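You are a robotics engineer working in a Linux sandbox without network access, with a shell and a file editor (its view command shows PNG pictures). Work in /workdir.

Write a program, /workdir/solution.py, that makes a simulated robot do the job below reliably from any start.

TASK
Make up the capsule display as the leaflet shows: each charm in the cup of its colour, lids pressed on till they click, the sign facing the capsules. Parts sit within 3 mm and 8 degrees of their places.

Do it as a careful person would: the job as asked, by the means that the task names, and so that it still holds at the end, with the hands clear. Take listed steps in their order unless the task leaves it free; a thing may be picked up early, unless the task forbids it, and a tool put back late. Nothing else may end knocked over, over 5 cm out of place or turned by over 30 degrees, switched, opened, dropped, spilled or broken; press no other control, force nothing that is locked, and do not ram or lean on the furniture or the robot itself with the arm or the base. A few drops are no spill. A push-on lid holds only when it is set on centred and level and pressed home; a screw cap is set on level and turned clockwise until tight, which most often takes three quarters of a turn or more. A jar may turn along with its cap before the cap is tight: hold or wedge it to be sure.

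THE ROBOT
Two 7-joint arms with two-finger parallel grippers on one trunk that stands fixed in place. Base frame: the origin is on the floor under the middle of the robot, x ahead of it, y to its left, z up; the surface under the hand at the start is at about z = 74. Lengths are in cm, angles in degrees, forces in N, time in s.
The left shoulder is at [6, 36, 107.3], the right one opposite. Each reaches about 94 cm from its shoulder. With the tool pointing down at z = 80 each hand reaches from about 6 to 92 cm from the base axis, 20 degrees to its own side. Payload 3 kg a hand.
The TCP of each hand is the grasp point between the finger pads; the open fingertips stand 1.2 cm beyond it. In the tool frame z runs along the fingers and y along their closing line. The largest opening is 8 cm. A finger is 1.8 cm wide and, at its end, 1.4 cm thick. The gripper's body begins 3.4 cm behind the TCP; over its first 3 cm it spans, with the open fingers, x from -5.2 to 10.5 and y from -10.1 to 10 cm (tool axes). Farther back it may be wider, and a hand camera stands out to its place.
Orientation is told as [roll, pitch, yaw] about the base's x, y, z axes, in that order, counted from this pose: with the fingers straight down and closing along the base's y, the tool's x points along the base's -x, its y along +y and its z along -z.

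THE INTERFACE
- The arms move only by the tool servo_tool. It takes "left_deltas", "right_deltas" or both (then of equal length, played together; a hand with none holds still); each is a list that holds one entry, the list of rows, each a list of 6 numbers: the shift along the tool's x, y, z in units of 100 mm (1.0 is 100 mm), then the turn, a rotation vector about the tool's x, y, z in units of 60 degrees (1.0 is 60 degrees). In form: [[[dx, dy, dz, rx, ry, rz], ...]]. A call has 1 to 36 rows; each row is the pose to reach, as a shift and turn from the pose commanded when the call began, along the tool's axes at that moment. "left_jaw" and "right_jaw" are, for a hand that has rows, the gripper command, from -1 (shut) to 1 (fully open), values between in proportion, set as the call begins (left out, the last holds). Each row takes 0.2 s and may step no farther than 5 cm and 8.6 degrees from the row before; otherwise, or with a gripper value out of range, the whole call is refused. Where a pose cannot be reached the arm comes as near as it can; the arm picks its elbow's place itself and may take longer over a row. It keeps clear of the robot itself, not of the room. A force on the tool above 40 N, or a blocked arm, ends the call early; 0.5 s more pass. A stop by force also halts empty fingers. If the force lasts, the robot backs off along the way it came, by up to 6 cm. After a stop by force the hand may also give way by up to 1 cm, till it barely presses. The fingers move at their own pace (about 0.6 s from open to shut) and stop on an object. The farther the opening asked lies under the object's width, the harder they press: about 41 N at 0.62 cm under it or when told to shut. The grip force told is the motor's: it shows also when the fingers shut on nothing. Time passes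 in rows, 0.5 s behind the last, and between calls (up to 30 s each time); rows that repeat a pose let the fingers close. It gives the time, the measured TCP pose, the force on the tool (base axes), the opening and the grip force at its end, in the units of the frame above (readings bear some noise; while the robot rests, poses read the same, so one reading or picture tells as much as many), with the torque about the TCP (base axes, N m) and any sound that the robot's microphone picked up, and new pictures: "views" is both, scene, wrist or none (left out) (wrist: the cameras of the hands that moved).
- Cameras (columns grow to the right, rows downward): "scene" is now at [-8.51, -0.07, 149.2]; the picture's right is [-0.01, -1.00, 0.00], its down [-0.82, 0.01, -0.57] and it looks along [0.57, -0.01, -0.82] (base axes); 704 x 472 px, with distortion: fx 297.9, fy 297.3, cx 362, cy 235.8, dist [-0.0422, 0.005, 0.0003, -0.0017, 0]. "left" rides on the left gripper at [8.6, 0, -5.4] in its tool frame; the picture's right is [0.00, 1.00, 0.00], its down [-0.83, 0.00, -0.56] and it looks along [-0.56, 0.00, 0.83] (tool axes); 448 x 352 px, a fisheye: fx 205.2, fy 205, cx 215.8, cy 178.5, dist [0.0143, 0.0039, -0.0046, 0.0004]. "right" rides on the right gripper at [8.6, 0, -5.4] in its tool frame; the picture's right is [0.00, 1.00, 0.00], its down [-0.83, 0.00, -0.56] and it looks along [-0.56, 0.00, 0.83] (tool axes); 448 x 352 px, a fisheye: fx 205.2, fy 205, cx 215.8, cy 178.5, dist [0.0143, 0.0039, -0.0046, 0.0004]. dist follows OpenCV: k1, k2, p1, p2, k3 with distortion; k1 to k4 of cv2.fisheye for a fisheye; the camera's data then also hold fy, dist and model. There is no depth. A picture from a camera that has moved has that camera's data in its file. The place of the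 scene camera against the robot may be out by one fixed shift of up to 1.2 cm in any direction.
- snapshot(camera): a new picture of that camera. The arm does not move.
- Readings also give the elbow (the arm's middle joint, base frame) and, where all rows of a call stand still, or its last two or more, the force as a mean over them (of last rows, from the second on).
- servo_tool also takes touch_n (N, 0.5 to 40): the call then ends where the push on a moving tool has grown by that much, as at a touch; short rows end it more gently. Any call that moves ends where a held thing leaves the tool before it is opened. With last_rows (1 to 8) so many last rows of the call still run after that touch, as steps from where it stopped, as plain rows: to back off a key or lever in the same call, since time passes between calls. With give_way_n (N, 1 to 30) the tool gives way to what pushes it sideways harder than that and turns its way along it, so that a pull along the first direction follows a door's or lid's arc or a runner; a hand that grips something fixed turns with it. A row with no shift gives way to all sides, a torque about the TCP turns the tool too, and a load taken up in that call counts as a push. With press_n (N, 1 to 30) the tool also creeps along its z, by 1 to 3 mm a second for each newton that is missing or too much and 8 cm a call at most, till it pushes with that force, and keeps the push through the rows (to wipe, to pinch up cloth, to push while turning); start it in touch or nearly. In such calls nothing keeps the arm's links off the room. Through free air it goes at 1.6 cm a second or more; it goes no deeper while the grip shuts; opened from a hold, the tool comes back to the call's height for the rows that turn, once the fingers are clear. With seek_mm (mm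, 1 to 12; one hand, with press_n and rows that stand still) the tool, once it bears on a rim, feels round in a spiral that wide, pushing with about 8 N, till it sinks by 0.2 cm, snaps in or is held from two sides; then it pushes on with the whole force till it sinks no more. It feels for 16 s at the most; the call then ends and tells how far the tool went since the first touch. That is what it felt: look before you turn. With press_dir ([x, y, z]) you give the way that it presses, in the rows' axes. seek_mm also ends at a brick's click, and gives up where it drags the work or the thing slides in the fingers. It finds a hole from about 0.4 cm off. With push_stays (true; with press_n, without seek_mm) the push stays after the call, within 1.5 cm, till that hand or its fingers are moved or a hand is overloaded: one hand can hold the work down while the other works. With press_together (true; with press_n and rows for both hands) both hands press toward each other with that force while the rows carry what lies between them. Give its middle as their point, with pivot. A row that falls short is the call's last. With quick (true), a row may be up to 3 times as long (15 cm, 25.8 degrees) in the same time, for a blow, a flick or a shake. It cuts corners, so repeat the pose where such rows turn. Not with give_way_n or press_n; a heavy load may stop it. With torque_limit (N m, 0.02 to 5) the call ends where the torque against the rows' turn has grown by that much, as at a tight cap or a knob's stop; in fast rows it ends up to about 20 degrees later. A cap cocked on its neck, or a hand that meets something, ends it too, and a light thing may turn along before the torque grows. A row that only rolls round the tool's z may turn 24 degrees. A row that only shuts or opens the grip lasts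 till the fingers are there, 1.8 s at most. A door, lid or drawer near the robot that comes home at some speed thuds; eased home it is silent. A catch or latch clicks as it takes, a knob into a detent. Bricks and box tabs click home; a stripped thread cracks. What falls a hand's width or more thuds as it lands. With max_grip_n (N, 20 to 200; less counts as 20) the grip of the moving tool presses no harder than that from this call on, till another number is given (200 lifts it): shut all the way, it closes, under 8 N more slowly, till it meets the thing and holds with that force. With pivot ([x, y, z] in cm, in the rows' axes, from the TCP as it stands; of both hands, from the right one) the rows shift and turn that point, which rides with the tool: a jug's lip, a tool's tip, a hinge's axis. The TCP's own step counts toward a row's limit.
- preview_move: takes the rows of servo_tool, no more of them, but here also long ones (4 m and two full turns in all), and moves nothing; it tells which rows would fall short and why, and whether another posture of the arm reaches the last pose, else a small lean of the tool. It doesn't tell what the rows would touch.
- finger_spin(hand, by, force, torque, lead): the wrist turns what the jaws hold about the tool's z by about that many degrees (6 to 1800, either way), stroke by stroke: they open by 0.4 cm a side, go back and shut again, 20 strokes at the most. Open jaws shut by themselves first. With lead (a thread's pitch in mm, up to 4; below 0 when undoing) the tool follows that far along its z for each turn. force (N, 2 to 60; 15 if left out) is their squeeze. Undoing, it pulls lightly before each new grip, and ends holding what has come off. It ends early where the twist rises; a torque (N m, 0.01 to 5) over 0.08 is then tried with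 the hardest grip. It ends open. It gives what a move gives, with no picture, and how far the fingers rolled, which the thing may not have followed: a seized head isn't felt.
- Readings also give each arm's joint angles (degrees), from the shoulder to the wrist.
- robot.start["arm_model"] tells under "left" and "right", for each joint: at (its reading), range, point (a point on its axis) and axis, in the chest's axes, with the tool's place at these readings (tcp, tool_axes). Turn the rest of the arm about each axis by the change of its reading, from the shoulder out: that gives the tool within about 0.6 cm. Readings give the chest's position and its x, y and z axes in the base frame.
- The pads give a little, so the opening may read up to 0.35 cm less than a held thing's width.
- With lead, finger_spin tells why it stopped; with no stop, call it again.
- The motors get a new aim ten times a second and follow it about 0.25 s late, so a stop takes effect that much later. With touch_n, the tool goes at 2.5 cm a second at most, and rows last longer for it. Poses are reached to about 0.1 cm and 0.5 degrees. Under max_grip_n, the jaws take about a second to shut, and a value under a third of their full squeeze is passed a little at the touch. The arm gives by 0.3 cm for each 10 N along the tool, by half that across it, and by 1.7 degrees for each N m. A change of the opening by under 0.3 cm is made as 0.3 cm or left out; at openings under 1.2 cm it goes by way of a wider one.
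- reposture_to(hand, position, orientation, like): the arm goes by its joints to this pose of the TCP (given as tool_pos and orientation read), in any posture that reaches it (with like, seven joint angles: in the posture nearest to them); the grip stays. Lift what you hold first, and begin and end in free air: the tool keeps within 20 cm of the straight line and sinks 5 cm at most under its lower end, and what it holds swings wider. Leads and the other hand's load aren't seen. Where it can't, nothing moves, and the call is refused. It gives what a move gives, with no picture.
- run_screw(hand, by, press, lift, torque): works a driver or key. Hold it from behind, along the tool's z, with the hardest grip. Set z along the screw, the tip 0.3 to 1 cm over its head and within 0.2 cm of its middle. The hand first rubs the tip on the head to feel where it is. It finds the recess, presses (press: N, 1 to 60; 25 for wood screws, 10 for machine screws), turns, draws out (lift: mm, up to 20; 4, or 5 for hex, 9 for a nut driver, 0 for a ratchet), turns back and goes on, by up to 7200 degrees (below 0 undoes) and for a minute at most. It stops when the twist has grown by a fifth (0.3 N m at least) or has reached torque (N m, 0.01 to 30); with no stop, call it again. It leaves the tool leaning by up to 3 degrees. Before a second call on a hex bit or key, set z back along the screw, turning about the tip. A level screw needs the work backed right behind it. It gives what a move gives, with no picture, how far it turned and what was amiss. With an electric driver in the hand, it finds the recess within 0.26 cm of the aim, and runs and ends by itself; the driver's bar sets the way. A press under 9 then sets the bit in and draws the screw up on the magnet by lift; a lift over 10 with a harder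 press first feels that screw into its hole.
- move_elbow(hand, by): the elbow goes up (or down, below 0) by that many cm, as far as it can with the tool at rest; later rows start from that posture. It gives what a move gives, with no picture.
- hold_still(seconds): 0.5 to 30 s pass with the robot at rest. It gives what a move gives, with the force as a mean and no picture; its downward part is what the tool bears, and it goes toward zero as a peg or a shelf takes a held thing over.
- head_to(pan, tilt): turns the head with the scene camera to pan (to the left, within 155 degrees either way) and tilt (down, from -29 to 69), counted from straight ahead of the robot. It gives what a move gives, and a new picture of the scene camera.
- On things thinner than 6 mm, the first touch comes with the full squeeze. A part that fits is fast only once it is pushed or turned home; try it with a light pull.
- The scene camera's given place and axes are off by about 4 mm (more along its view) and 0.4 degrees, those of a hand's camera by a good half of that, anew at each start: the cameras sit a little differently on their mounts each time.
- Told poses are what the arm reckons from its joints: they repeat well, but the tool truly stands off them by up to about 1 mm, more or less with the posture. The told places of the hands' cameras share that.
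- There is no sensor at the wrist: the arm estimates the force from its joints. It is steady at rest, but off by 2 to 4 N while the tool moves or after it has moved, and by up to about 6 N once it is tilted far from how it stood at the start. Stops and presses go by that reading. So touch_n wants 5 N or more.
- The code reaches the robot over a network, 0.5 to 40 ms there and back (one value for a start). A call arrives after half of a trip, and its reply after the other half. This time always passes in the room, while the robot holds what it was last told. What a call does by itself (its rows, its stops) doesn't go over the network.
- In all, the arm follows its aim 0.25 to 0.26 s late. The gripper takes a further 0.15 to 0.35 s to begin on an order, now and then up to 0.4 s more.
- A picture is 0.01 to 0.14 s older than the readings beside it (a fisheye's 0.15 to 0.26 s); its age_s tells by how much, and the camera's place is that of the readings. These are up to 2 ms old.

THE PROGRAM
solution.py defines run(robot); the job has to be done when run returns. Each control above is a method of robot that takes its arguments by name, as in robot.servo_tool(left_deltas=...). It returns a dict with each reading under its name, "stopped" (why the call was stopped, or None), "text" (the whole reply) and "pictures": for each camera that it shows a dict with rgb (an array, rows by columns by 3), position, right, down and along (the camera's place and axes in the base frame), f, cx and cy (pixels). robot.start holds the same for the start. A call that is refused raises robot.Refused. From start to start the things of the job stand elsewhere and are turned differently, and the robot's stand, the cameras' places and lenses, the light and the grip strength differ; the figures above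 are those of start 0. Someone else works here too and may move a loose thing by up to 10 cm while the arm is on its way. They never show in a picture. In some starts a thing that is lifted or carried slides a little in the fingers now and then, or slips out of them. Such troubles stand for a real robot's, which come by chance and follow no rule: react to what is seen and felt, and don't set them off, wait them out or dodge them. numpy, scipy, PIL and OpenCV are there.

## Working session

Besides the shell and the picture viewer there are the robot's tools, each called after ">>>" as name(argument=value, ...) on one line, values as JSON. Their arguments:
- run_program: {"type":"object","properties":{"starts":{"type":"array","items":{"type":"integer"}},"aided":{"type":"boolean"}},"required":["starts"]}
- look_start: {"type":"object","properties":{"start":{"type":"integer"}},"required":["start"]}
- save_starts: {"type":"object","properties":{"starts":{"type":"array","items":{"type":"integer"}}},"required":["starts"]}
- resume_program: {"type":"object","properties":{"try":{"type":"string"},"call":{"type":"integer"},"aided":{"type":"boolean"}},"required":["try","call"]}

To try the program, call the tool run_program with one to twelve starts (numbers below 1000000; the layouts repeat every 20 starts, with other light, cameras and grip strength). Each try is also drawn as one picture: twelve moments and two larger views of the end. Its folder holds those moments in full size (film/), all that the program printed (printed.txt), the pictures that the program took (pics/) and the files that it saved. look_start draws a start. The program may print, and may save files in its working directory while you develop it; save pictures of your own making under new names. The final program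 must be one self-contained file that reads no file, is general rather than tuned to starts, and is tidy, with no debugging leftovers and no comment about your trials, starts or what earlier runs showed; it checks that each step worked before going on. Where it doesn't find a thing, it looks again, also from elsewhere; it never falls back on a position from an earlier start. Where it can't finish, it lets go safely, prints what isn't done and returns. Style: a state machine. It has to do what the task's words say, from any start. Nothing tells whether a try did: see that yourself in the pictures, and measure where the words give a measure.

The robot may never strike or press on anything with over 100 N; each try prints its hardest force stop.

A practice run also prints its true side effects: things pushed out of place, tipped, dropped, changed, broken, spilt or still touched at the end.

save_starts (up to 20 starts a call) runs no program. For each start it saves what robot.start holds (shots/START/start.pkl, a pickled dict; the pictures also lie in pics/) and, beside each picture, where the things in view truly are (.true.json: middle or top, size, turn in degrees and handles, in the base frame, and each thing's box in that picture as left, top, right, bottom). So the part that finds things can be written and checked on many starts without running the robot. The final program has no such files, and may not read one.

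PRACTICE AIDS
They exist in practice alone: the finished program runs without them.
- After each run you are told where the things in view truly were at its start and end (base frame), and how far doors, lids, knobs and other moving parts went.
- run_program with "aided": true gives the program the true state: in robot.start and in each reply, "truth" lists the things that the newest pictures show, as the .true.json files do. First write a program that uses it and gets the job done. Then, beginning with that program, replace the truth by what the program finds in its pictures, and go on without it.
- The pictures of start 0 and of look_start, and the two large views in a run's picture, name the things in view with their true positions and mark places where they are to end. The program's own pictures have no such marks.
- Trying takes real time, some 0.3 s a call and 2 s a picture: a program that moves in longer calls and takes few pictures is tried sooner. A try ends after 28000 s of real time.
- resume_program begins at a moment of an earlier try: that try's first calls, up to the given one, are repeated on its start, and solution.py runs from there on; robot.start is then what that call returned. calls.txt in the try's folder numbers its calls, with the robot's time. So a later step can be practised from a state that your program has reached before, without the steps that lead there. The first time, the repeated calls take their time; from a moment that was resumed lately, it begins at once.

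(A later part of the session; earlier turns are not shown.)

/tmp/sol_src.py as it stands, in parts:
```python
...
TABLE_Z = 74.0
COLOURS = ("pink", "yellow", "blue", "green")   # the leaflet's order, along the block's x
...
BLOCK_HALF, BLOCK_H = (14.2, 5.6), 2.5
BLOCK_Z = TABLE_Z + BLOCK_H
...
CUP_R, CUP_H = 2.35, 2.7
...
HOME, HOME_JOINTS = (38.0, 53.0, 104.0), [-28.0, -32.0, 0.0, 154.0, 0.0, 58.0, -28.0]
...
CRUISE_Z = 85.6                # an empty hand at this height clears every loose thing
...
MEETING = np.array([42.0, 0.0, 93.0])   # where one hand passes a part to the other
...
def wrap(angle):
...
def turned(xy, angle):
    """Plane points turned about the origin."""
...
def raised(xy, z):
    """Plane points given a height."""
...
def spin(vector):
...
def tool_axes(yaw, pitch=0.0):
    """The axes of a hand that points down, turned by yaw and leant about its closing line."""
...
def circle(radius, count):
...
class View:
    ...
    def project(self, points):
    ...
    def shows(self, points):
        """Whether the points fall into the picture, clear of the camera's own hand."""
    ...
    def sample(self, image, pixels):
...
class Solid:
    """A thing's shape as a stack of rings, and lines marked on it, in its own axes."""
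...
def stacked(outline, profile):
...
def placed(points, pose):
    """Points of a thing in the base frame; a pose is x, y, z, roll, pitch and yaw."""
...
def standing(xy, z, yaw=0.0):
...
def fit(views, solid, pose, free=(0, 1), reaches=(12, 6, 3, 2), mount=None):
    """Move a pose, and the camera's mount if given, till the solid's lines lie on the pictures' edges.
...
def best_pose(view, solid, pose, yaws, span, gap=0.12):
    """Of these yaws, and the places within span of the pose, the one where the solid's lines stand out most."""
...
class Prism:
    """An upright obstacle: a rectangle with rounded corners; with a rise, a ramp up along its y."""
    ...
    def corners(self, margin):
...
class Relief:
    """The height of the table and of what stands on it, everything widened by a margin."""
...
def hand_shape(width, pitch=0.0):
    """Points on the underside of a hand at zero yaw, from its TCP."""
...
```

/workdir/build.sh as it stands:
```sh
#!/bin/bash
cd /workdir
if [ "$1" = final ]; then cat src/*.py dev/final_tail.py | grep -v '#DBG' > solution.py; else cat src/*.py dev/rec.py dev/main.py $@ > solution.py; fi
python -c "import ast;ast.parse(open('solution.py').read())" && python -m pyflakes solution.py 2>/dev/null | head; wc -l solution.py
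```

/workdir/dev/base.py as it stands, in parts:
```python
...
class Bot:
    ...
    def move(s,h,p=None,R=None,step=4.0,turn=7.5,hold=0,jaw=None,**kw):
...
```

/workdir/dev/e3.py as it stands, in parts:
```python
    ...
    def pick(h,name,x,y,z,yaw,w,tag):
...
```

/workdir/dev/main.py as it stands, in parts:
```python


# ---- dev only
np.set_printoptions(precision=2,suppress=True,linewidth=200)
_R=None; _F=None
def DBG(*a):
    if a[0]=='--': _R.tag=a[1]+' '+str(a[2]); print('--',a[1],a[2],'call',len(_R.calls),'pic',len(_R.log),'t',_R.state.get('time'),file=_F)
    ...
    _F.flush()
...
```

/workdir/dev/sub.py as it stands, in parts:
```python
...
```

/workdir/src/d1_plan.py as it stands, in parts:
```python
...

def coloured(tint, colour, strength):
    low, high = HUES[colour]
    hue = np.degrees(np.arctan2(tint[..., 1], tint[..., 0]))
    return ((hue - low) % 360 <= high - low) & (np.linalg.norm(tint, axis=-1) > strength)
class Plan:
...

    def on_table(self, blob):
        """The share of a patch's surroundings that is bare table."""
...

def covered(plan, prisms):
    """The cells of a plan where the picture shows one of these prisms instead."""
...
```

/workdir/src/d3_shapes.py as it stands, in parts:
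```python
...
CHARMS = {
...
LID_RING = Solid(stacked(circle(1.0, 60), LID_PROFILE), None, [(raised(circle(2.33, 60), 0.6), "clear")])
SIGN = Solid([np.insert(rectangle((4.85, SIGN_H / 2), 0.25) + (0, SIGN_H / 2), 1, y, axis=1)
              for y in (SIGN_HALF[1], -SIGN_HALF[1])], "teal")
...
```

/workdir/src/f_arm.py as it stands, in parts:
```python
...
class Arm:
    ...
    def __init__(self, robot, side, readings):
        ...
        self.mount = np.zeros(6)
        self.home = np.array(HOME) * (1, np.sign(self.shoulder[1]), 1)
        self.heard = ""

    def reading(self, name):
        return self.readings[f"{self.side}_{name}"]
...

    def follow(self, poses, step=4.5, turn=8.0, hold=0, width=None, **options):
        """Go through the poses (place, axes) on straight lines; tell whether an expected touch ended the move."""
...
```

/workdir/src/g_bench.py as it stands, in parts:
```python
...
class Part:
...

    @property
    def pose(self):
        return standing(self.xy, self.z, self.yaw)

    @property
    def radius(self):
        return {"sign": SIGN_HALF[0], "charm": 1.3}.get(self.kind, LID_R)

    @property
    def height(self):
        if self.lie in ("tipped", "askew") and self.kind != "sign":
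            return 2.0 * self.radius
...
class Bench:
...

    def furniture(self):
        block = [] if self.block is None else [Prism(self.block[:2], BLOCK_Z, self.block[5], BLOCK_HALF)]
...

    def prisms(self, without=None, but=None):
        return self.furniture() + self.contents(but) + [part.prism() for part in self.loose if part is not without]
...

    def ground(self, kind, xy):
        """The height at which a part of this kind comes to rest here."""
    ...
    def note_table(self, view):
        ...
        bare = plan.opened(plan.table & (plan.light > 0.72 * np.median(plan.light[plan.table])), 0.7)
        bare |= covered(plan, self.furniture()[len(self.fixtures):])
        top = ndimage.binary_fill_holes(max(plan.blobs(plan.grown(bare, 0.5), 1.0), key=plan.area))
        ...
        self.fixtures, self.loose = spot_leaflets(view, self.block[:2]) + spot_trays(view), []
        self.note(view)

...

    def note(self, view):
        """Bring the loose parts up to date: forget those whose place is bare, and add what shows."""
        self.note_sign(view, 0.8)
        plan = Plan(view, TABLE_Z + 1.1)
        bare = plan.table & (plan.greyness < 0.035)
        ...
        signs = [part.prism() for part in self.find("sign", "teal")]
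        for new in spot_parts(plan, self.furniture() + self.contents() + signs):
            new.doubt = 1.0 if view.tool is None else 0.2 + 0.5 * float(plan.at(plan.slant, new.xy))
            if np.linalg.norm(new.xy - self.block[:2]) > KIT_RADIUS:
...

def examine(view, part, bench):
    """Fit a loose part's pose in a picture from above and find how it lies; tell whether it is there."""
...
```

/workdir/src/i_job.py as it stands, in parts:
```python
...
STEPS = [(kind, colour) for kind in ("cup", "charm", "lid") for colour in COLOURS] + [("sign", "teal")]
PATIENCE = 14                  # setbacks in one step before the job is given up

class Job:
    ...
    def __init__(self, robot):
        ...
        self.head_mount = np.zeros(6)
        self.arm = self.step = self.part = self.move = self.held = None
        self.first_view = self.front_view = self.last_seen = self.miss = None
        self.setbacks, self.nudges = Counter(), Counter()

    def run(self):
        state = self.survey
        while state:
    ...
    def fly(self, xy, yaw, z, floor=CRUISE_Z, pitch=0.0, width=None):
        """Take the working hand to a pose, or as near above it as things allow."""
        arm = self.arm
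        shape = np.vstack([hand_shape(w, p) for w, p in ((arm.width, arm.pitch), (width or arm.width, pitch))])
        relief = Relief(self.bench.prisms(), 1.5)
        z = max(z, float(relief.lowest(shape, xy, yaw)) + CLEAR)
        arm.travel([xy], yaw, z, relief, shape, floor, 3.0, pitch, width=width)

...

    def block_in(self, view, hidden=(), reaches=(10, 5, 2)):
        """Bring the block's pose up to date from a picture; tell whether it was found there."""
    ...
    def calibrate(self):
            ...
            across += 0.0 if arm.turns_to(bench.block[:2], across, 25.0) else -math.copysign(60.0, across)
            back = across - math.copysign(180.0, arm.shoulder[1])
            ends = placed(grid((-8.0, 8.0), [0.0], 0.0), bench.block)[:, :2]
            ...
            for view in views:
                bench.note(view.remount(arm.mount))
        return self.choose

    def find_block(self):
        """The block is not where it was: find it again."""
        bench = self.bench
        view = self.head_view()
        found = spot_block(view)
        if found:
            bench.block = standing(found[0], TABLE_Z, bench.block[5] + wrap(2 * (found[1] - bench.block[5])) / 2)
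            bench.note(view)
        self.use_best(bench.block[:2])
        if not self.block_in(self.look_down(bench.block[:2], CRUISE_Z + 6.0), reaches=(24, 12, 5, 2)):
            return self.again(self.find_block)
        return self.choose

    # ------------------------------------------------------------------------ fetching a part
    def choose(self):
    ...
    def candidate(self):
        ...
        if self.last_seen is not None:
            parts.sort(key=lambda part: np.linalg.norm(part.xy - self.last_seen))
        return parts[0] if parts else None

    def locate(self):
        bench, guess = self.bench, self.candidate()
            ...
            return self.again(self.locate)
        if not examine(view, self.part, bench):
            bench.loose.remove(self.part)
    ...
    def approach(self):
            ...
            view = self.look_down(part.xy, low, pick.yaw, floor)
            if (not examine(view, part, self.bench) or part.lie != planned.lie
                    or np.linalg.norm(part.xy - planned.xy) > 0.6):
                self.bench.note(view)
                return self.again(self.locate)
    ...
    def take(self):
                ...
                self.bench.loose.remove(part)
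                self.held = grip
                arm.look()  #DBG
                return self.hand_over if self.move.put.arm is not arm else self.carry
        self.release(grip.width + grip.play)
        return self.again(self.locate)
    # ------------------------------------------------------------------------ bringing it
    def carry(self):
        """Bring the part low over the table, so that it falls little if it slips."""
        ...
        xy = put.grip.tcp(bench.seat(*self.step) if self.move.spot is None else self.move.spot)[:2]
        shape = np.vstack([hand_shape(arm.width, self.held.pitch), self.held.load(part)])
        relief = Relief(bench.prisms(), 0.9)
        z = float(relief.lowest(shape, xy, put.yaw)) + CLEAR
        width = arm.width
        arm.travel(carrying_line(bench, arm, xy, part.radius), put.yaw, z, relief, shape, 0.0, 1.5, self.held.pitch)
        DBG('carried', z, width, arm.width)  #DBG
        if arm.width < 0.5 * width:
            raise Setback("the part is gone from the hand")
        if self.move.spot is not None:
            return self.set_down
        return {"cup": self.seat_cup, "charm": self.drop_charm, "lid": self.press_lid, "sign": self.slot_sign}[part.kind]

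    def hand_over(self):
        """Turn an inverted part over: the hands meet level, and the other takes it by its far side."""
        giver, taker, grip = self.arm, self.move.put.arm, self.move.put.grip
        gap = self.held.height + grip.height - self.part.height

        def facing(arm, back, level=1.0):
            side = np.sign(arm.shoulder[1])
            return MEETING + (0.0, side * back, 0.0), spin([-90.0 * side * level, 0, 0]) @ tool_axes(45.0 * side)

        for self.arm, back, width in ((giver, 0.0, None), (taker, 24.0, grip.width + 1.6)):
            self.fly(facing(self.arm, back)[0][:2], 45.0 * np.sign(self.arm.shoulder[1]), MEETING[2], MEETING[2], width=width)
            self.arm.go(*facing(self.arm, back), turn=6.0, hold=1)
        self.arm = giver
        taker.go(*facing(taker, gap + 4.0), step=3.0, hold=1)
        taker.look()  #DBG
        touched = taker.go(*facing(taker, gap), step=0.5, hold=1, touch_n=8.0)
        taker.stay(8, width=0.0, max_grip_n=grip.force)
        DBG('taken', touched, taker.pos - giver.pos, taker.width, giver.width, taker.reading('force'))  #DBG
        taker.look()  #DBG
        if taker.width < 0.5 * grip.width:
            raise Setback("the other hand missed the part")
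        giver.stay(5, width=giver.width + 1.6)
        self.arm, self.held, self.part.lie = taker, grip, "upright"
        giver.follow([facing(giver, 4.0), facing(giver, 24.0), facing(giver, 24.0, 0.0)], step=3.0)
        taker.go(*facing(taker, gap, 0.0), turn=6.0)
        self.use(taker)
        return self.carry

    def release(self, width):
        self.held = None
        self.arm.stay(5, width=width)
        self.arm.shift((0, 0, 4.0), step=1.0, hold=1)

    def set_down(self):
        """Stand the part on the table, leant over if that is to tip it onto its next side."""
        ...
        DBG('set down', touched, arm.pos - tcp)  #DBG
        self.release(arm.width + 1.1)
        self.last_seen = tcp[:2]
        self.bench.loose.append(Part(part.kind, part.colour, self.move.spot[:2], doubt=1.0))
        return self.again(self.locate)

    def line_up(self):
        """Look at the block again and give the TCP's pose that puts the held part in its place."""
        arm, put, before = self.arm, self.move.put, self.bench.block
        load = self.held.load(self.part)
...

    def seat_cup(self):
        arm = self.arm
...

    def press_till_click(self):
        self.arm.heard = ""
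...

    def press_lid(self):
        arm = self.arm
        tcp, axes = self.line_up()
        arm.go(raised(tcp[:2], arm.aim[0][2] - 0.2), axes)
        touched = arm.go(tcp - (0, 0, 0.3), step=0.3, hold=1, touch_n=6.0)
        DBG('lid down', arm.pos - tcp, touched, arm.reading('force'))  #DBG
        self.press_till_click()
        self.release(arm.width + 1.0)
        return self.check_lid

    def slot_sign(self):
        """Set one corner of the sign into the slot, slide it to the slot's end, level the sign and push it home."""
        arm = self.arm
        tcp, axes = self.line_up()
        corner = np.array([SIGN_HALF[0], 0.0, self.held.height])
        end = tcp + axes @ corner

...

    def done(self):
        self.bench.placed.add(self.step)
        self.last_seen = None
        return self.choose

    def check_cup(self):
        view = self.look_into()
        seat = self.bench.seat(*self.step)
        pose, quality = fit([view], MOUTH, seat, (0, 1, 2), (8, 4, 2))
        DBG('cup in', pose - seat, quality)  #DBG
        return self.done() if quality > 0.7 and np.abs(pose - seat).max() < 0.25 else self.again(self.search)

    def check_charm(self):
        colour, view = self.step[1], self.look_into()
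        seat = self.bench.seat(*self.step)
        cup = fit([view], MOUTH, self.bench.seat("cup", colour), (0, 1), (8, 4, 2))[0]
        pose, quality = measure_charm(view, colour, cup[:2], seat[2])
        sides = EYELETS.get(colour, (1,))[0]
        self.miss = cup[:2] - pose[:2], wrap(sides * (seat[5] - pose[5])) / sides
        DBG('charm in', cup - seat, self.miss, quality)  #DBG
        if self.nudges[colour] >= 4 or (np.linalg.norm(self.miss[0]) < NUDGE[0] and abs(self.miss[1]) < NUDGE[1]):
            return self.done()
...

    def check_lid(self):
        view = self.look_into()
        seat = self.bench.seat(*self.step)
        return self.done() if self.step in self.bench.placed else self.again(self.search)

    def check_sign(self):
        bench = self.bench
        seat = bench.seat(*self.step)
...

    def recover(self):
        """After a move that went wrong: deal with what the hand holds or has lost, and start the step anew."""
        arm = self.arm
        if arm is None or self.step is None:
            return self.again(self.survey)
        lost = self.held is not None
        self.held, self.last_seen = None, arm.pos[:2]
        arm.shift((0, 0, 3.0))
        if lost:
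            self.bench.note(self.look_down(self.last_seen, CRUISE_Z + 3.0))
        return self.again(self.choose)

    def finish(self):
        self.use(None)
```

```bash
cd /workdir/dev && cat > /tmp/ed.py <<'E'
from sub import *
between('g_bench.py','def examine(',None,'''def cup_lie(view, part):
    pose = fit([view], CUPS[part.colour], part.pose, (0, 1), (14, 6))[0]
    mouth, quality = fit([view], MOUTH, best_pose(view, MOUTH, pose, [0.0], 0.36), (0, 1), (3, 2))
    if quality > 0.55:
        return mouth, "upright"
    pose, quality = fit([view], CUPS[part.colour], pose + (0, 0, CUP_H, 180, 0, 0), (0, 1, 2), (6, 3, 2))
    return (pose, "inverted") if quality > 0.7 and abs(pose[2] - part.z - CUP_H) < 0.8 else outline_lie(view, part)


def lid_lie(view, part):
    """The rim of an inverted lid is nearer to the camera."""
    solid = LID_RING if part.z == TABLE_Z else LID_RING_ON_WOOD
    pose, quality = fit([view], solid, part.pose + (0, 0, 0.8, 0, 0, 0), (0, 1, 2), (14, 6, 3, 2))
    if quality < 0.55 or not -0.8 < pose[2] - part.z < 3.2:
        return part.pose, "askew" if quality > 0.3 else None
    if pose[2] > part.z + 1.3:
        return pose, "inverted"
    return fit([view], solid, standing(pose, part.z), (0, 1), (3, 2))[0], "upright"


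def charm_lie(view, part):
    """The bear has to show its muzzle and the dice its single pip; the others are alike on both sides."""
    pose, quality = measure_charm(view, part.colour, part.xy, part.z)
    if quality < 0.55:
        return outline_lie(view, part)
    top = CHARMS[part.colour].rings[..., 2].max()
    if part.colour == "green":
        muzzle = view.sample(view.tint, view.project(placed(np.array([(0.0, -0.45, top)]), pose)))
        return pose, "upright" if np.linalg.norm(muzzle) < 0.6 else "inverted"
    if part.colour == "blue":
        spots = raised(np.vstack([(0, 0), turned(circle(0.6, 4), 45)]), top)
        red = view.sample(view.soft, view.project(placed(spots, pose)))[:, 0]
        pips = red > 0.7 * red.max()
        if pips[1:].any():
            return pose + (0, 0, 0, 0, 0, 90), "inverted" if pips[1:].all() and not pips[0] else "tipped"
    return pose, "upright"


def outline_lie(view, part):
    """A part that does not lie flat: the middle and the long axis of its patch of colour."""
    plan = Plan(view, part.z + part.radius)
    for blob in plan.blobs(plan.having(part.colour, STRONG.get(part.colour, 0.24)), 1.3 * part.radius ** 2):
        xy = plan.xy[blob]
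        if np.linalg.norm(xy.mean(0) - part.xy) < part.radius and plan.area(blob) < 4.5 * part.radius ** 2:
            spreads, axes = np.linalg.eigh(np.cov(xy.T))
            lie = "tipped" if part.kind == "charm" and spreads[0] < 0.55 * spreads[1] else "askew"
            return standing(xy.mean(0), part.z, math.degrees(math.atan2(axes[1, 1], axes[0, 1]))), lie
    return part.pose, None


def sign_lie(view, part):
    pose, quality = fit([view], SIGN, part.pose, (0, 1, 5), (16, 8, 4, 2))
    return pose, "upright" if quality > 0.45 else None


def examine(view, part, fallen):
    """Fit a loose part's pose in a picture and find how it lies; tell whether it is there.

    Only a part that has fallen can lie other than upright.
    """
    pose, lie = {"cup": cup_lie, "lid": lid_lie, "charm": charm_lie, "sign": sign_lie}[part.kind](view, part)
    DBG('measure', part.kind, pose, lie)  #DBG
    there = lie == "upright" or (fallen and lie is not None)
    if there:
        part.xy, part.yaw, part.doubt, part.lie = pose[:2], pose[5], 0.0, lie
    return there
''')
sub('d3_shapes.py','SIGN = Solid(','LID_RING_ON_WOOD = Solid(stacked(circle(1.0, 60), LID_PROFILE), None, [(raised(circle(2.33, 60), 0.6), "blue")])\nSIGN = Solid(')
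sub('d1_plan.py','\n\ndef coloured(','STRONG = {"yellow": 0.85}      # wood has the hue of yellow, but is paler\n\n\ndef coloured(')
sub('d1_plan.py','def covered(','''def spot_strays(view, block, contents):
    """Parts that have come to lie on the block: patches of its top that are not wood."""
    plan, parts = Plan(view, BLOCK_Z + 1.1), []
    top = plan.cast(raised(block.corners(-0.5)[:4, :2], BLOCK_Z)) & plan.lit & ~covered(plan, contents)
    if plan.area(top) < 40.0:
        return []
    odd = np.linalg.norm(plan.tint - np.median(plan.tint[top], 0), axis=-1) > 0.25
    for blob in plan.blobs(plan.opened(top & odd, 0.5), 2.0):
        tint = np.median(plan.tint[blob], 0)
        colour = next((c for c in COLOURS if coloured(tint, c, STRONG.get(c, 0.45))), None)
        if colour or plan.area(blob) > 5.0:
            kind = "lid" if colour is None else "cup" if plan.area(blob) > 9.0 else "charm"
            parts.append(Part(kind, colour, plan.xy[blob].mean(0), z=BLOCK_Z))
    return parts


def covered(''')
between('g_bench.py','    def furniture(','    def prisms(','''    def block_prism(self):
        return Prism(self.block[:2], BLOCK_Z, self.block[5], BLOCK_HALF)

    def furniture(self):
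        return self.fixtures + self.stands()

    def stands(self):
        """The block and the sign's rest, as far as they are known."""
        return ([] if self.block is None else [self.block_prism()]) + [self.rest] * (self.rest is not None)

''')
between('g_bench.py','    def ground(','    def on_table(','')
sub('g_bench.py','self.furniture()[len(self.fixtures):]','self.stands()')
sub('g_bench.py','''    def note(self, view):
        """Bring the loose parts up to date: forget those whose place is bare, and add what shows."""
''','''    def note(self, view, fallen=False):
        """Bring the loose parts up to date: forget those whose place is bare, and add what shows.

        After a fall the block's top is searched too.
        """
''')
sub('g_bench.py','''        for new in spot_parts(plan, self.furniture() + self.contents() + signs):
''','''        strays = spot_strays(view, self.block_prism(), self.contents() + signs) if fallen else []
        for new in spot_parts(plan, self.furniture() + self.contents() + signs) + strays:
''')

# arms hold their own grip
sub('f_arm.py','''        self.heard = ""
''','''        self.heard = ""
        self.grip = None           # how the hand holds a part, while it does
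''')
sub('f_arm.py','''    @property
    def twisted(''','''    @property
    def holding(self):
        return self.grip is not None and self.width > 0.5 * self.grip.width

    @property
    def rolled(self):
        """Whether the hand points sideways."""
        return self.aim[1][2, 2] > -0.7

    @property
    def twisted(''')
s=open('/workdir/src/i_job.py').read()
s=s.replace('self.held.','arm.grip.').replace('self.arm = self.step = self.part = self.move = self.held = None','self.arm = self.step = self.part = self.move = None')
open('/workdir/src/i_job.py','w').write(s)
sub('i_job.py','''        self.setbacks, self.nudges''','''        self.others = None         # after a fall: where the parts like the fallen one lay before
        self.setbacks, self.nudges''')
between('i_job.py','        arm = self.arm\n        shape = np.vstack([hand_shape(w, p)','        relief = Relief(self.bench.prisms(), 1.5)\n        z =','''        arm = self.arm
        shape = np.vstack([hand_shape(w, p) for w, p in ((arm.width, arm.pitch), (width or arm.width, pitch))])
        if arm.grip:
            shape, pitch, width = np.vstack([shape, arm.grip.load(self.part)]), arm.pitch, None
''')
sub('i_job.py','''    def block_in(''','''    def note(self, view):
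        self.bench.note(view, self.others is not None and view.tool is not None)

    def block_in(''')
between('i_job.py','    def find_block(','    # ------------------------------------------------------------------------ fetching','''    def find_block(self):
        """The block is not where it was: find it again, with the hand's camera if the hand is not free."""
        bench, busy = self.bench, self.arm is not None and self.arm.holding
        found = spot_block(self.look_down(bench.block[:2], CRUISE_Z + 16.0) if busy else self.head_view())
        if found:
            bench.block = standing(found[0], TABLE_Z, bench.block[5] + wrap(2 * (found[1] - bench.block[5])) / 2)
        if not busy:
            self.use_best(bench.block[:2])
        if not self.block_in(self.look_down(bench.block[:2], CRUISE_Z + 6.0), reaches=(24, 12, 5, 2)):
            return self.again(self.find_block)
        return self.carry if busy else self.choose

''')
sub('i_job.py','''            parts.sort(key=lambda part: np.linalg.norm(part.xy - self.last_seen))
        return parts[0] if parts else None
''','''            parts.sort(key=lambda part: np.linalg.norm(part.xy - self.last_seen))
        return next((part for part in parts if all(np.linalg.norm(part.xy - xy) > 1.5 for xy in self.others or [])), None)
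''')
s=open('/workdir/src/i_job.py').read()
i=s.index('    def locate(')
s=s[:i]+s[i:].replace('self.bench.note(','self.note(').replace('bench.note(','self.note(').replace('examine(view, self.part, bench)','examine(view, self.part, self.others is not None)').replace('examine(view, part, self.bench)','examine(view, part, self.others is not None)')
open('/workdir/src/i_job.py','w').write(s)
sub('i_job.py','                self.held = grip\n','                arm.grip = grip\n')
between('i_job.py','    def hand_over(','    def set_down(','''    def hand_over(self):
        """Turn an inverted part over: the hands meet level, and the other takes it by its far side."""
        giver, taker, grip = self.arm, self.move.put.arm, self.move.put.grip
        gap = giver.grip.height + grip.height - self.part.height
        for self.arm, back in ((taker, 24.0), (giver, 0.0)):
            place, axes = self.arm.facing(back)
            self.fly(place[:2], 45.0 * self.arm.sign, place[2], place[2], width=grip.width + 1.6)
            self.arm.go(place, axes, turn=6.0, hold=1)
        taker.go(*taker.facing(gap + 4.0), step=3.0, hold=1)
        taker.go(*taker.facing(gap), step=0.5, hold=1, touch_n=8.0)
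        taker.stay(8, width=0.0, max_grip_n=grip.force)
        DBG('taken', taker.pos - giver.pos, taker.width, giver.width, taker.reading('force'))  #DBG
        if not 0.5 * grip.width < taker.width < grip.width + 0.4:
            taker.stay(5, width=grip.width + 1.6)
            raise Setback("the other hand missed the part")
        self.arm, giver.grip, taker.grip, self.part.lie = taker, None, grip, "upright"
        giver.stay(5, width=giver.width + 1.6)
        self.part_hands()
        return self.carry

    def part_hands(self):
        """Draw the empty hand back from the meeting and point both hands down again."""
        for arm in sorted(self.arms, key=lambda arm: arm.grip is not None):
            if arm.rolled:
                backs = [max(abs(arm.pos[1] - MEETING[1]), back) for back in ((0.0,) if arm.grip else (4.0, 24.0))]
                arm.follow([arm.facing(back) for back in backs] + [arm.facing(backs[-1], 0.0)], step=3.0, turn=6.0)
        self.use(self.arm)

    def release(self, width):
        self.arm.grip = None
        self.arm.stay(5, width=width)
        self.arm.shift((0, 0, 4.0), step=1.0, hold=1)

''')
sub('f_arm.py','''        self.home = np.array(HOME) * (1, np.sign(self.shoulder[1]), 1)
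''','''        self.sign = np.sign(self.shoulder[1])
        self.home = np.array(HOME) * (1, self.sign, 1)
''')
sub('f_arm.py','''    def follow(''','''    def facing(self, back, level=1.0):
        """The pose that points level at the other hand, this far back from where they meet."""
        return MEETING + (0.0, self.sign * back, 0.0), spin([-90.0 * self.sign * level, 0, 0]) @ tool_axes(45.0 * self.sign)

    def follow(''')
sub('i_job.py','math.copysign(180.0, arm.shoulder[1])','180.0 * arm.sign')
sub('i_job.py','''        if arm.width < 0.5 * width:
''','''        if not arm.holding:
''')
sub('i_job.py','''        width = arm.width
''','')
sub('i_job.py',"DBG('carried', z, width, arm.width)","DBG('carried', z, arm.width)")
sub('i_job.py','''        self.release(arm.width + 1.1)
        self.last_seen = tcp[:2]
        self.bench.loose.append(Part(part.kind, part.colour, self.move.spot[:2], doubt=1.0))
''','''        self.release(arm.width + 1.1)
        self.lose(tcp[:2])
        self.bench.loose.append(Part(part.kind, part.colour, self.move.spot[:2], doubt=1.0))
''')
sub('i_job.py','''    def line_up(self):''','''    def lose(self, xy):
        """The part has left the hand about here, and may lie any way up."""
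        self.last_seen, self.others = xy, [part.xy for part in self.bench.find(*self.step)]

    def line_up(self):''')
between('i_job.py','        arm, put, before =','    def seat_cup(','''        arm, put = self.arm, self.move.put
        load = arm.grip.load(self.part)
        held = arm.pos + np.vstack([load, load + (0, 0, self.part.height)]) @ spin([0, 0, arm.yaw]).T
        if not self.block_in(arm.look(), [held]):
            raise Setback("the block has moved")
        seat = self.bench.seat(*self.step)
        return put.grip.tcp(seat), tool_axes(seat[5] + put.grip.yaw)

''')
between('i_job.py','    def press_till_click(','    def slot_sign(','''    def press_lid(self):
        """Press the lid on till it clicks; if it will not, let it settle on the rim and take it anew."""
        arm = self.arm
        tcp, axes = self.line_up()
        arm.heard = ""
        arm.go(raised(tcp[:2], arm.aim[0][2] - 0.2), axes)
        touched = arm.go(tcp - (0, 0, 0.3), step=0.3, hold=1, touch_n=6.0)
        DBG('lid down', arm.pos - tcp, touched, arm.reading('force'))  #DBG
        for force in (10.0, 24.0, 30.0):
            if "snap" not in arm.heard:
                arm.stay(6, press_n=force)
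                DBG('press', force, arm.pos - tcp, arm.reading('force'), arm.width, arm.heard)  #DBG
        self.release(arm.width + 1.0)
        return self.check_lid

''')
between('i_job.py','    def done(','    def check_charm(','''    def done(self):
        self.bench.placed.add(self.step)
        self.last_seen = self.others = None
        return self.choose

    def astray(self):
        """The part is not in its place: look for it from there."""
        self.lose(self.bench.seat(*self.step)[:2])
        return self.again(self.search)

    def check_cup(self):
        view = self.look_into()
        seat = self.bench.seat(*self.step)
        pose, quality = fit([view], MOUTH, seat, (0, 1, 2), (8, 4, 2))
        DBG('cup in', pose - seat, quality)  #DBG
        return self.done() if quality > 0.7 and np.abs(pose - seat).max() < 0.3 else self.astray()

''')
sub('i_job.py','''        if self.nudges[colour] >= 4 or''','''        if quality < 0.45:
            return self.astray()
        if self.nudges[colour] >= 4 or''')
between('i_job.py','    def check_lid(','    def check_sign(','''    def check_lid(self):
        view = self.look_into()
        seat = self.bench.seat(*self.step)
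        DBG('lid on', self.arm.heard)  #DBG
        return self.done() if "snap" in self.arm.heard else self.astray()

''')
between('i_job.py','    def recover(',None,'''    def recover(self):
        """After a move that went wrong: go on with what the hand still holds, or look for what it has lost."""
        arm = self.arm
        if arm is None or self.step is None:
            return self.again(self.survey)
        place = arm.pos[:2]
        if any(hand.rolled for hand in self.arms):
            self.part_hands()
        arm.shift((0, 0, 3.0), hold=3)
        if arm.holding:
            return self.again(self.find_block if self.bench.block_lost else self.bring())
        if arm.grip:
            arm.grip, arm.heard = None, ""
            self.lose(place)
            if np.linalg.norm(place - self.bench.seat(*self.step)[:2]) < 5.0:
                return self.again(self.checks[self.step[0]])
            return self.again(self.search)
        self.note(self.look_down(place, CRUISE_Z + 4.0))
        return self.again(self.choose)

    def finish(self):
        """Put back what the hand still holds, and take both hands away."""
        arm = self.arm
        if arm and arm.holding:
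            tcp = arm.grip.tcp(self.part.pose)
            self.fly(tcp[:2], self.move.pick.yaw, tcp[2])
            arm.go(tcp, step=0.5, hold=1, touch_n=6.0)
            self.release(arm.width + 1.1)
        self.use(None)
''')
sub('i_job.py','''                return self.hand_over if self.move.put.arm is not arm else self.carry
''','''                return self.bring()
''')
sub('i_job.py','''    def carry(self):''','''    def bring(self):
        return self.carry if self.move.put.arm is self.arm else self.hand_over

    def carry(self):''')
sub('i_job.py','''        self.setbacks, self.nudges = Counter(), Counter()
''','''        self.setbacks, self.nudges = Counter(), Counter()
        self.fits = {"cup": self.seat_cup, "charm": self.drop_charm, "lid": self.press_lid, "sign": self.slot_sign}
        self.checks = {"cup": self.check_cup, "charm": self.check_charm, "lid": self.check_lid, "sign": self.check_sign}
''')
between('i_job.py','        if self.move.spot is not None:\n            return self.set_down','\n    def hand_over','''        return self.fits[part.kind] if self.move.spot is None else self.set_down
''')
E
python /tmp/ed.py && cd .. && ./build.sh && grep -n "held" src/i_job.py
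```

```text
Traceback (most recent call last):
  File "/tmp/ed.py", line 1, in <module>
    from sub import *
ModuleNotFoundError: No module named 'sub'
```

```bash
cd /workdir/dev && cp -r ../src /tmp/src_bak && PYTHONPATH=. python /tmp/ed.py && cd .. && ./build.sh && grep -n "held" src/i_job.py; python -m pyflakes solution.py | head
```

```text
1753 solution.py
327:        """Look at the block again and give the TCP's pose that puts the held part in its place."""
330:        held = arm.pos + np.vstack([load, load + (0, 0, self.part.height)]) @ spin([0, 0, arm.yaw]).T
331:        if not self.block_in(arm.look(), [held]):
python3.13: No module named pyflakes
```

```bash
cd /workdir && sed -i 's/^PATIENCE = 14 /PATIENCE = 24 /' src/i_job.py && ./build.sh
```

```text
1753 solution.py
```

>>> run_program(starts=[0,2,7], aided=true)

```text
start 0: the program ran to its end; ended at 608 s after 333 calls; force stops 0; side effects: none; picture: runs/014_start0/film.png
truly, at the start (base frame, cm): capsule display block middle [53.0, 15.2, 75.2], turned -90.0 degrees; capsule cup middle [31.1, 11.8, 75.3], turned 173.0 degrees; heart charm middle [37.2, -6.4, 74.6], turned 31.0 degrees; capsule cup middle [30.6, 19.3, 75.3], turned 88.0 degrees; star charm middle [43.1, -4.2, 74.6], turned 62.0 degrees; capsule cup middle [43.9, 34.6, 75.3], turned -32.0 degrees; dice charm middle [61.5, 13.3, 74.8], turned -133.0 degrees; capsule cup middle [61.6, 35.0, 75.3], turned 69.0 degrees; bear charm middle [42.5, 12.1, 74.6], turned -138.0 degrees; capsule sign middle [42.9, -17.1, 78.8], turned -65.0 degrees; capsule lid middle [28.5, 2.4, 75.3], turned 81.0 degrees; capsule lid middle [39.3, 6.0, 75.3], turned -5.0 degrees; capsule lid middle [51.1, -6.4, 75.3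], turned 112.0 degrees; capsule lid middle [27.7, -20.2, 75.3], turned -53.0 degrees; leaflet middle [76.1, 8.3, 87.3], turned -90.0 degrees; bead cluster keyring middle [89.9, -35.0, 104.3], turned -96.0 degrees
truly, at the end (base frame, cm): capsule display block middle [53.0, 15.2, 75.2], turned -90.0 degrees; capsule cup middle [51.3, 25.3, 76.7], turned 177.0 degrees; capsule cup middle [51.3, 18.5, 76.7], turned 82.0 degrees; star charm middle [51.5, 18.5, 76.4], turned -90.0 degrees; capsule cup middle [51.3, 11.7, 76.7], turned -35.0 degrees; dice charm middle [51.2, 11.7, 76.6], turned -94.0 degrees; capsule cup middle [51.3, 4.9, 76.7], turned 69.0 degrees; bear charm middle [51.3, 4.8, 76.4], turned -90.0 degrees; capsule sign middle [42.9, -17.1, 78.8], turned -65.0 degrees; capsule lid middle [51.3, 11.7, 78.9], turned 76.0 degrees; capsule lid middle [51.3, 25.3, 78.9], turned -7.0 degrees; capsule lid middle [51.3, 18.5, 78.9], turned 74.0 degrees; capsule lid middle [27.7, -20.2, 75.3], turned -53.0 degrees; screw-on key ring middle [39.9, 51.5, 77.0], turned -90.0 degrees; star bead middle [40.0, 56.2, 75.4], turned -90.0 degrees; spare bead middle [45.5, 56.2, 75.6], turned -86.0 degrees
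Not done: green lid, teal sign

start 2: the program ran to its end; ended at 603 s after 314 calls; force stops 0; side effects: none; picture: runs/014_start2/film.png
truly, at the start (base frame, cm): capsule display block middle [55.2, 9.9, 75.2], turned 92.0 degrees; capsule cup middle [32.6, 42.1, 75.3], turned 158.0 degrees; heart charm middle [38.4, 19.8, 74.6], turned 26.0 degrees; capsule cup middle [39.8, 12.9, 75.3], turned 67.0 degrees; star charm middle [55.9, 29.3, 74.6], turned -173.0 degrees; capsule cup middle [31.3, 19.6, 75.3], turned 106.0 degrees; dice charm middle [38.2, 5.2, 74.8], turned 172.0 degrees; capsule cup middle [42.0, 34.7, 75.3], turned -91.0 degrees; bear charm middle [36.8, 28.7, 74.6], turned 13.0 degrees; capsule sign middle [57.8, -11.5, 78.8], turned -60.0 degrees; capsule lid middle [41.6, -17.9, 75.3], turned -59.0 degrees; capsule lid middle [37.2, -26.4, 75.3], turned 108.0 degrees; capsule lid middle [40.2, -0.7, 75.3], turned -60.0 degrees; capsule lid middle [34.2, -10.1, 75.3], turned 177.0 degrees; cracked bead middle [56.1, 46.6, 75.6], turned -95.0 degrees; sign rest middle [57.8, -11.5, 75.1], turned -60.0 degrees
truly, at the end (base frame, cm): capsule display block middle [58.9, 10.5, 75.2], turned 83.0 degrees; capsule cup middle [59.6, 0.3, 76.7], turned 153.0 degrees; heart charm middle [60.0, 0.5, 76.4], turned 85.0 degrees; capsule cup middle [60.4, 6.8, 76.7], turned 61.0 degrees; star charm middle [60.3, 6.8, 76.4], turned 83.0 degrees; capsule cup middle [61.2, 13.8, 76.7], turned 98.0 degrees; capsule cup middle [61.9, 20.4, 76.7], turned -96.0 degrees; bear charm middle [61.9, 20.4, 76.4], turned 84.0 degrees; capsule sign middle [57.8, -11.5, 78.8], turned -60.0 degrees; capsule lid middle [61.8,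 12.4, 78.8], turned -52.0 degrees; capsule lid middle [37.2, -26.4, 75.3], turned 108.0 degrees; capsule lid middle [59.6, 0.3, 78.9], turned -67.0 degrees; capsule lid middle [60.4, 6.8, 78.9], turned 170.0 degrees; screw-on key ring middle [44.9, 46.5, 77.0], turned -90.0 degrees; star bead middle [45.0, 51.2, 75.4], turned -90.0 degrees; flower bead middle [44.9, 55.8, 75.4], turned -90.0 degrees
Not done: blue lid, green lid, teal sign

start 7: the program ran to its end; ended at 640 s after 302 calls; force stops 1, the hardest at 40 N; side effects: none; picture: runs/014_start7/film.png
truly, at the start (base frame, cm): capsule display block middle [59.5, -9.0, 75.2], turned -90.0 degrees; capsule cup middle [50.1, 11.3, 75.3], turned 88.0 degrees; heart charm middle [42.5, -14.8, 74.6], turned -160.0 degrees; capsule cup middle [69.9, -10.0, 75.3], turned 127.0 degrees; star charm middle [36.5, -24.8, 74.6], turned -72.0 degrees; capsule cup middle [47.4, 20.7, 75.3], turned 180.0 degrees; dice charm middle [55.4, -27.0, 74.8], turned 38.0 degrees; capsule cup middle [56.2, 19.3, 75.3], turned -143.0 degrees; bear charm middle [41.4, 17.8, 74.6], turned -160.0 degrees; capsule sign middle [67.0, -38.3, 78.8], turned -103.0 degrees; capsule lid middle [43.8, -22.8, 75.3], turned 16.0 degrees; capsule lid middle [45.9, -0.2, 75.3], turned 77.0 degrees; capsule lid middle [58.1, -35.3, 75.3], turned -33.0 degrees; capsule lid middle [59.2, -43.0, 75.3], turned 0.0 degrees; sign rest middle [67.0, -38.3, 75.1], turned -103.0 degrees; cracked bead middle [61.1, 31.6, 75.6], turned -95.0 degrees
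truly, at the end (base frame, cm): capsule display block middle [59.5, -9.0, 75.2], turned -90.0 degrees; capsule cup middle [57.8, 1.1, 76.7], turned 89.0 degrees; heart charm middle [57.7, 1.1, 76.4], turned -90.0 degrees; capsule cup middle [57.9, -5.4, 76.7], turned 165.0 degrees; star charm middle [58.0, -5.3, 76.4], turned -90.0 degrees; capsule cup middle [57.9, -12.3, 76.7], turned -165.0 degrees; dice charm middle [58.0, -12.2, 76.6], turned -88.0 degrees; capsule cup middle [57.8, -19.2, 76.7], turned -143.0 degrees; bear charm middle [57.8, -19.2, 76.4], turned -90.0 degrees; capsule sign middle [67.0, -38.3, 78.8], turned -103.0 degrees; capsule lid middle [57.9, -5.4, 78.9], turned 16.0 degrees; capsule lid middle [57.8, 1.1, 78.9], turned 76.0 degrees; capsule lid middle [57.9, -13.8, 78.8], turned -40.0 degrees; capsule lid middle [59.2, -43.0, 75.3], turned 0.0 degrees; letter bead middle [49.9, 45.4, 75.6], turned -95.0 degrees; flower bead middle [49.9, 40.8, 75.4], turned -90.0 degrees
Not done: blue lid, green lid, teal sign
```

```bash
cd /workdir; for s in 0 2 7; do echo == $s; grep -E "RAISED|SETBACK|lid down|press|charm in|cup in|nudge |lid on" runs/014_start$s/debug.txt | cut -c1-150 | head -60; done
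```

```text
== 0
    RAISED stopped in row 1 (left hand): the held thing left the tool; the commanded pose is now the measured one
    SETBACK 2 check_cup
    cup in [ 0.01 -0.03  0.04  0.    0.    0.  ] 1.0
    RAISED stopped in row 4 (right hand): the held thing left the tool; the commanded pose is now the measured one
    SETBACK 2 carry
    cup in [ 0.09  0.05 -0.07  0.    0.    0.  ] 1.0
    cup in [0.08 0.07 0.03 0.   0.   0.  ] 1.0
    cup in [ 0.09 -0.09  0.04  0.    0.    0.  ] 1.0
    SETBACK 1 locate
    charm in [-0.   -0.1  -0.38  0.    0.    0.  ] (array([-0.02, -0.24]), np.float64(-0.039983290490908985)) 0.66
    nudge -90.19 1 True 0.02 [-2.4, -1.0, 1.4]
    charm in [-0.   -0.12 -0.38  0.    0.    0.  ] (array([-0.06,  0.04]), np.float64(-0.6014274452858785)) 0.77
    charm in [ 0.05  0.   -0.38  0.    0.    0.  ] (array([-0.04, -0.01]), np.float64(-0.11517791334749745)) 0.94
    SETBACK 1 locate
    charm in [ 0.07 -0.07 -0.38  0.    0.    0.  ] (array([ 0.11, -0.07]), np.float64(0.5680342766215176)) 1.0
    SETBACK 1 locate
    charm in [ 0.11 -0.05 -0.38  0.    0.    0.  ] (array([0.1 , 0.07]), np.float64(-4.317434479190183)) 0.7
-- press_lid ('lid', 'pink') call 248 pic 75 t 480.1
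    lid down [0.04 0.05 0.15] True [0.1, 0.5, 1.5]
    press 10.0 [ 0.1  -0.02  0.12] [-1.3, 0.5, 9.6] 4.73 
    press 24.0 [ 0.1  -0.06 -0.11] [-6.8, 1.0, 22.0] 4.75 snap
    lid on snap
-- press_lid ('lid', 'yellow') call 269 pic 81 t 518.1
    lid down [0.05 0.01 0.13] True [-1.7, -0.7, 0.9]
    press 10.0 [ 0.1  -0.04  0.06] [-2.2, 0.2, 10.3] 4.64 
    press 24.0 [ 0.08 -0.08 -0.06] [-6.5, 1.4, 23.6] 4.64 snap
    lid on snap
-- press_lid ('lid', 'blue') call 291 pic 87 t 558.6
    lid down [0.04 0.03 0.21] True [-0.6, -0.6, 1.0]
    press 10.0 [ 0.07 -0.    0.16] [-2.5, 1.0, 11.0] 4.7 
    press 24.0 [ 0.12 -0.04 -0.2 ] [-4.2, 2.3, 22.5] 4.64 snap
    lid on snap
    SETBACK 1 locate
    SETBACK 2 locate
    RAISED the arm fell short
    RAISED the arm fell short
    RAISED the arm fell short
    RAISED the arm fell short
    RAISED the arm fell short
    RAISED the arm fell short
    RAISED the arm fell short
    RAISED the arm fell short
    RAISED the arm fell short
    RAISED the arm fell short
    RAISED the arm fell short
    RAISED the arm fell short
    RAISED the arm fell short
    RAISED the arm fell short
    RAISED the arm fell short
    RAISED the arm fell short
    RAISED the arm fell short
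    RAISED the arm fell short
    RAISED the arm fell short
    RAISED the arm fell short
    RAISED the arm fell short
    RAISED the arm fell short
    RAISED the arm fell short
    RAISED the arm fell short
    RAISED the arm fell short
    RAISED the arm fell short
== 2
    cup in [ 0.02 -0.01 -0.07  0.    0.    0.  ] 1.0
    cup in [ 0.05  0.08 -0.08  0.    0.    0.  ] 1.0
    cup in [0.1  0.07 0.02 0.   0.   0.  ] 1.0
    cup in [-0.01 -0.05 -0.03  0.    0.    0.  ] 1.0
    charm in [ 0.    0.02 -0.38  0.    0.    0.  ] (array([-0.08, -0.11]), np.float64(0.16818057784016105)) 0.73
    charm in [ 0.06  0.08 -0.38  0.    0.    0.  ] (array([-0.22,  0.5 ]), np.float64(2.178840198405851)) 0.81
    nudge -52.03 1 True 0.04 [-0.5, -0.1, 1.0]
    charm in [ 0.06  0.08 -0.38  0.    0.    0.  ] (array([-0.02, -0.01]), np.float64(1.1745360825746503)) 0.87
    RAISED stopped in row 10 (left hand): the held thing left the tool; the commanded pose is now the measured one
    SETBACK 2 search
    SETBACK 3 locate
    charm in [ 0.09  0.1  -0.38  0.    0.    0.  ] (array([0.09, 0.  ]), np.float64(1.0532233266054334)) 1.0
    charm in [-0.03 -0.08 -0.38  0.    0.    0.  ] (array([0.01, 0.45]), np.float64(9.157155845744455)) 0.55
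    nudge 2.05 -1 True 0.03 [0.3, -0.9, 1.7]
    charm in [ 0.04 -0.02 -0.38  0.    0.    0.  ] (array([-0.01, -0.  ]), np.float64(2.5460211799898502)) 0.8
-- press_lid ('lid', 'pink') call 223 pic 68 t 431.2
    lid down [ 0.12 -0.01  0.09] True [0.4, -0.7, 2.3]
    press 10.0 [0.15 0.03 0.06] [-0.9, -2.3, 8.7] 4.76 
    press 24.0 [ 0.13  0.06 -0.09] [-6.9, -6.2, 24.7] 4.76 snap
    lid on snap
    SETBACK 1 locate
    SETBACK 2 locate
    SETBACK 3 locate
-- press_lid ('lid', 'yellow') call 252 pic 77 t 482.8
    lid down [ 0.02 -0.05  0.03] True [-0.9, -0.3, 1.0]
    press 10.0 [ 0.07 -0.09 -0.01] [-3.6, 2.1, 11.4] 4.76 
    press 24.0 [ 0.06 -0.11 -0.17] [-5.2, 3.6, 22.6] 4.76 snap
    lid on snap
-- press_lid ('lid', 'blue') call 273 pic 83 t 518.8
    RAISED the block has moved
    SETBACK 2 find_block
-- press_lid ('lid', 'blue') call 280 pic 86 t 528.1
    lid down [ 0.05 -0.06  1.56] True [-0.1, -0.3, 0.8]
    press 10.0 [ 0.12 -0.23  1.33] [0.5, -4.5, 7.2] 4.38 
    press 24.0 [ 0.2  -0.33  1.21] [-5.2, -1.7, 24.8] 4.38 
    press 30.0 [ 0.23 -0.35  1.22] [-4.5, -1.2, 28.2] 4.38 
    lid on 
    SETBACK 3 search
== 7
    cup in [ 0.08 -0.03 -0.08  0.    0.    0.  ] 1.0
    RAISED stopped in row 12 (right hand): the held thing left the tool; the commanded pose is now the measured one
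    SETBACK 2 check_cup
    cup in [ 0.07 -0.06 -0.05  0.    0.    0.  ] 1.0
    cup in [ 0.09  0.03 -0.03  0.    0.    0.  ] 1.0
    cup in [ 0.02  0.04 -0.03  0.    0.    0.  ] 1.0
    charm in [ 0.06 -0.01 -0.38  0.    0.    0.  ] (array([ 0.36, -0.01]), np.float64(-0.2690342081085646)) 0.78
    nudge 90.0 1 False 0.01 [1.4, 1.4, 6.1]
    charm in [ 0.07  0.03 -0.38  0.    0.    0.  ] (array([ 0.04, -0.  ]), np.float64(0.14670121440138928)) 0.78
    charm in [ 0.08 -0.09 -0.38  0.    0.    0.  ] (array([-0.01, -0.51]), np.float64(-2.697331551039497)) 0.96
    nudge -53.89 1 True 0.07 [0.5, 1.3, 0.8]
    charm in [ 0.1  -0.18 -0.38  0.    0.    0.  ] (array([ 0.02, -0.07]), np.float64(-0.617651857936653)) 0.97
    charm in [ 0.11 -0.01 -0.38  0.    0.    0.  ] (array([ 0.2 , -0.43]), np.float64(6.257989300978807)) 1.0
    nudge -45.01 1 True -0.01 [-2.0, -0.3, 2.1]
    charm in [ 0.14 -0.06 -0.38  0.    0.    0.  ] (array([-0.  ,  0.03]), np.float64(-0.039200607865723214)) 0.9
    SETBACK 1 locate
    charm in [ 0.02  0.05 -0.38  0.    0.    0.  ] (array([-0.01,  0.01]), np.float64(-0.19430995944208007)) 0.82
-- press_lid ('lid', 'pink') call 216 pic 64 t 467.8
    lid down [-0.03 -0.12  0.04] True [1.6, -0.6, 0.9]
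    press 10.0 [ 0.02 -0.14 -0.01] [-1.4, 1.8, 11.0] 4.62 
    press 24.0 [ 0.04 -0.12 -0.14] [-6.7, 6.4, 23.6] 4.62 snap
    lid on snap
-- press_lid ('lid', 'yellow') call 239 pic 70 t 515.4
    lid down [-0.03  0.15  0.24] True [-1.6, -1.0, 1.7]
    press 10.0 [0.05 0.15 0.17] [-1.9, -0.7, 10.8] 4.62 
    press 24.0 [0.13 0.2  0.04] [-5.2, -2.6, 22.8] 4.62 snap
    lid on snap
-- press_lid ('lid', 'blue') call 261 pic 76 t 560.3
    lid down [ 0.03 -0.01  0.5 ] True [-1.6, 1.0, 0.5]
    press 10.0 [0.05 0.01 0.46] [-3.4, 1.1, 8.0] 4.62 
    press 24.0 [0.13 0.02 0.35] [-6.6, -0.9, 24.2] 4.62 
    RAISED stopped in row 4 (right hand): the force on the tool passed its limit at 40 N (the readings are from after the stop); the commanded pose is
    SETBACK 2 carry
-- press_lid ('lid', 'blue') call 269 pic 77 t 570.2
    lid down [0.01 0.1  0.32] True [1.1, -0.2, 1.0]
    press 10.0 [0.05 0.1  0.28] [1.2, 2.1, 9.9] 4.62 
    press 24.0 [0.11 0.13 0.26] [-3.0, -1.4, 23.2] 4.62 
    press 30.0 [0.14 0.17 0.24] [-6.2, -2.5, 29.8] 4.62 
    lid on 
    SETBACK 3 search
```

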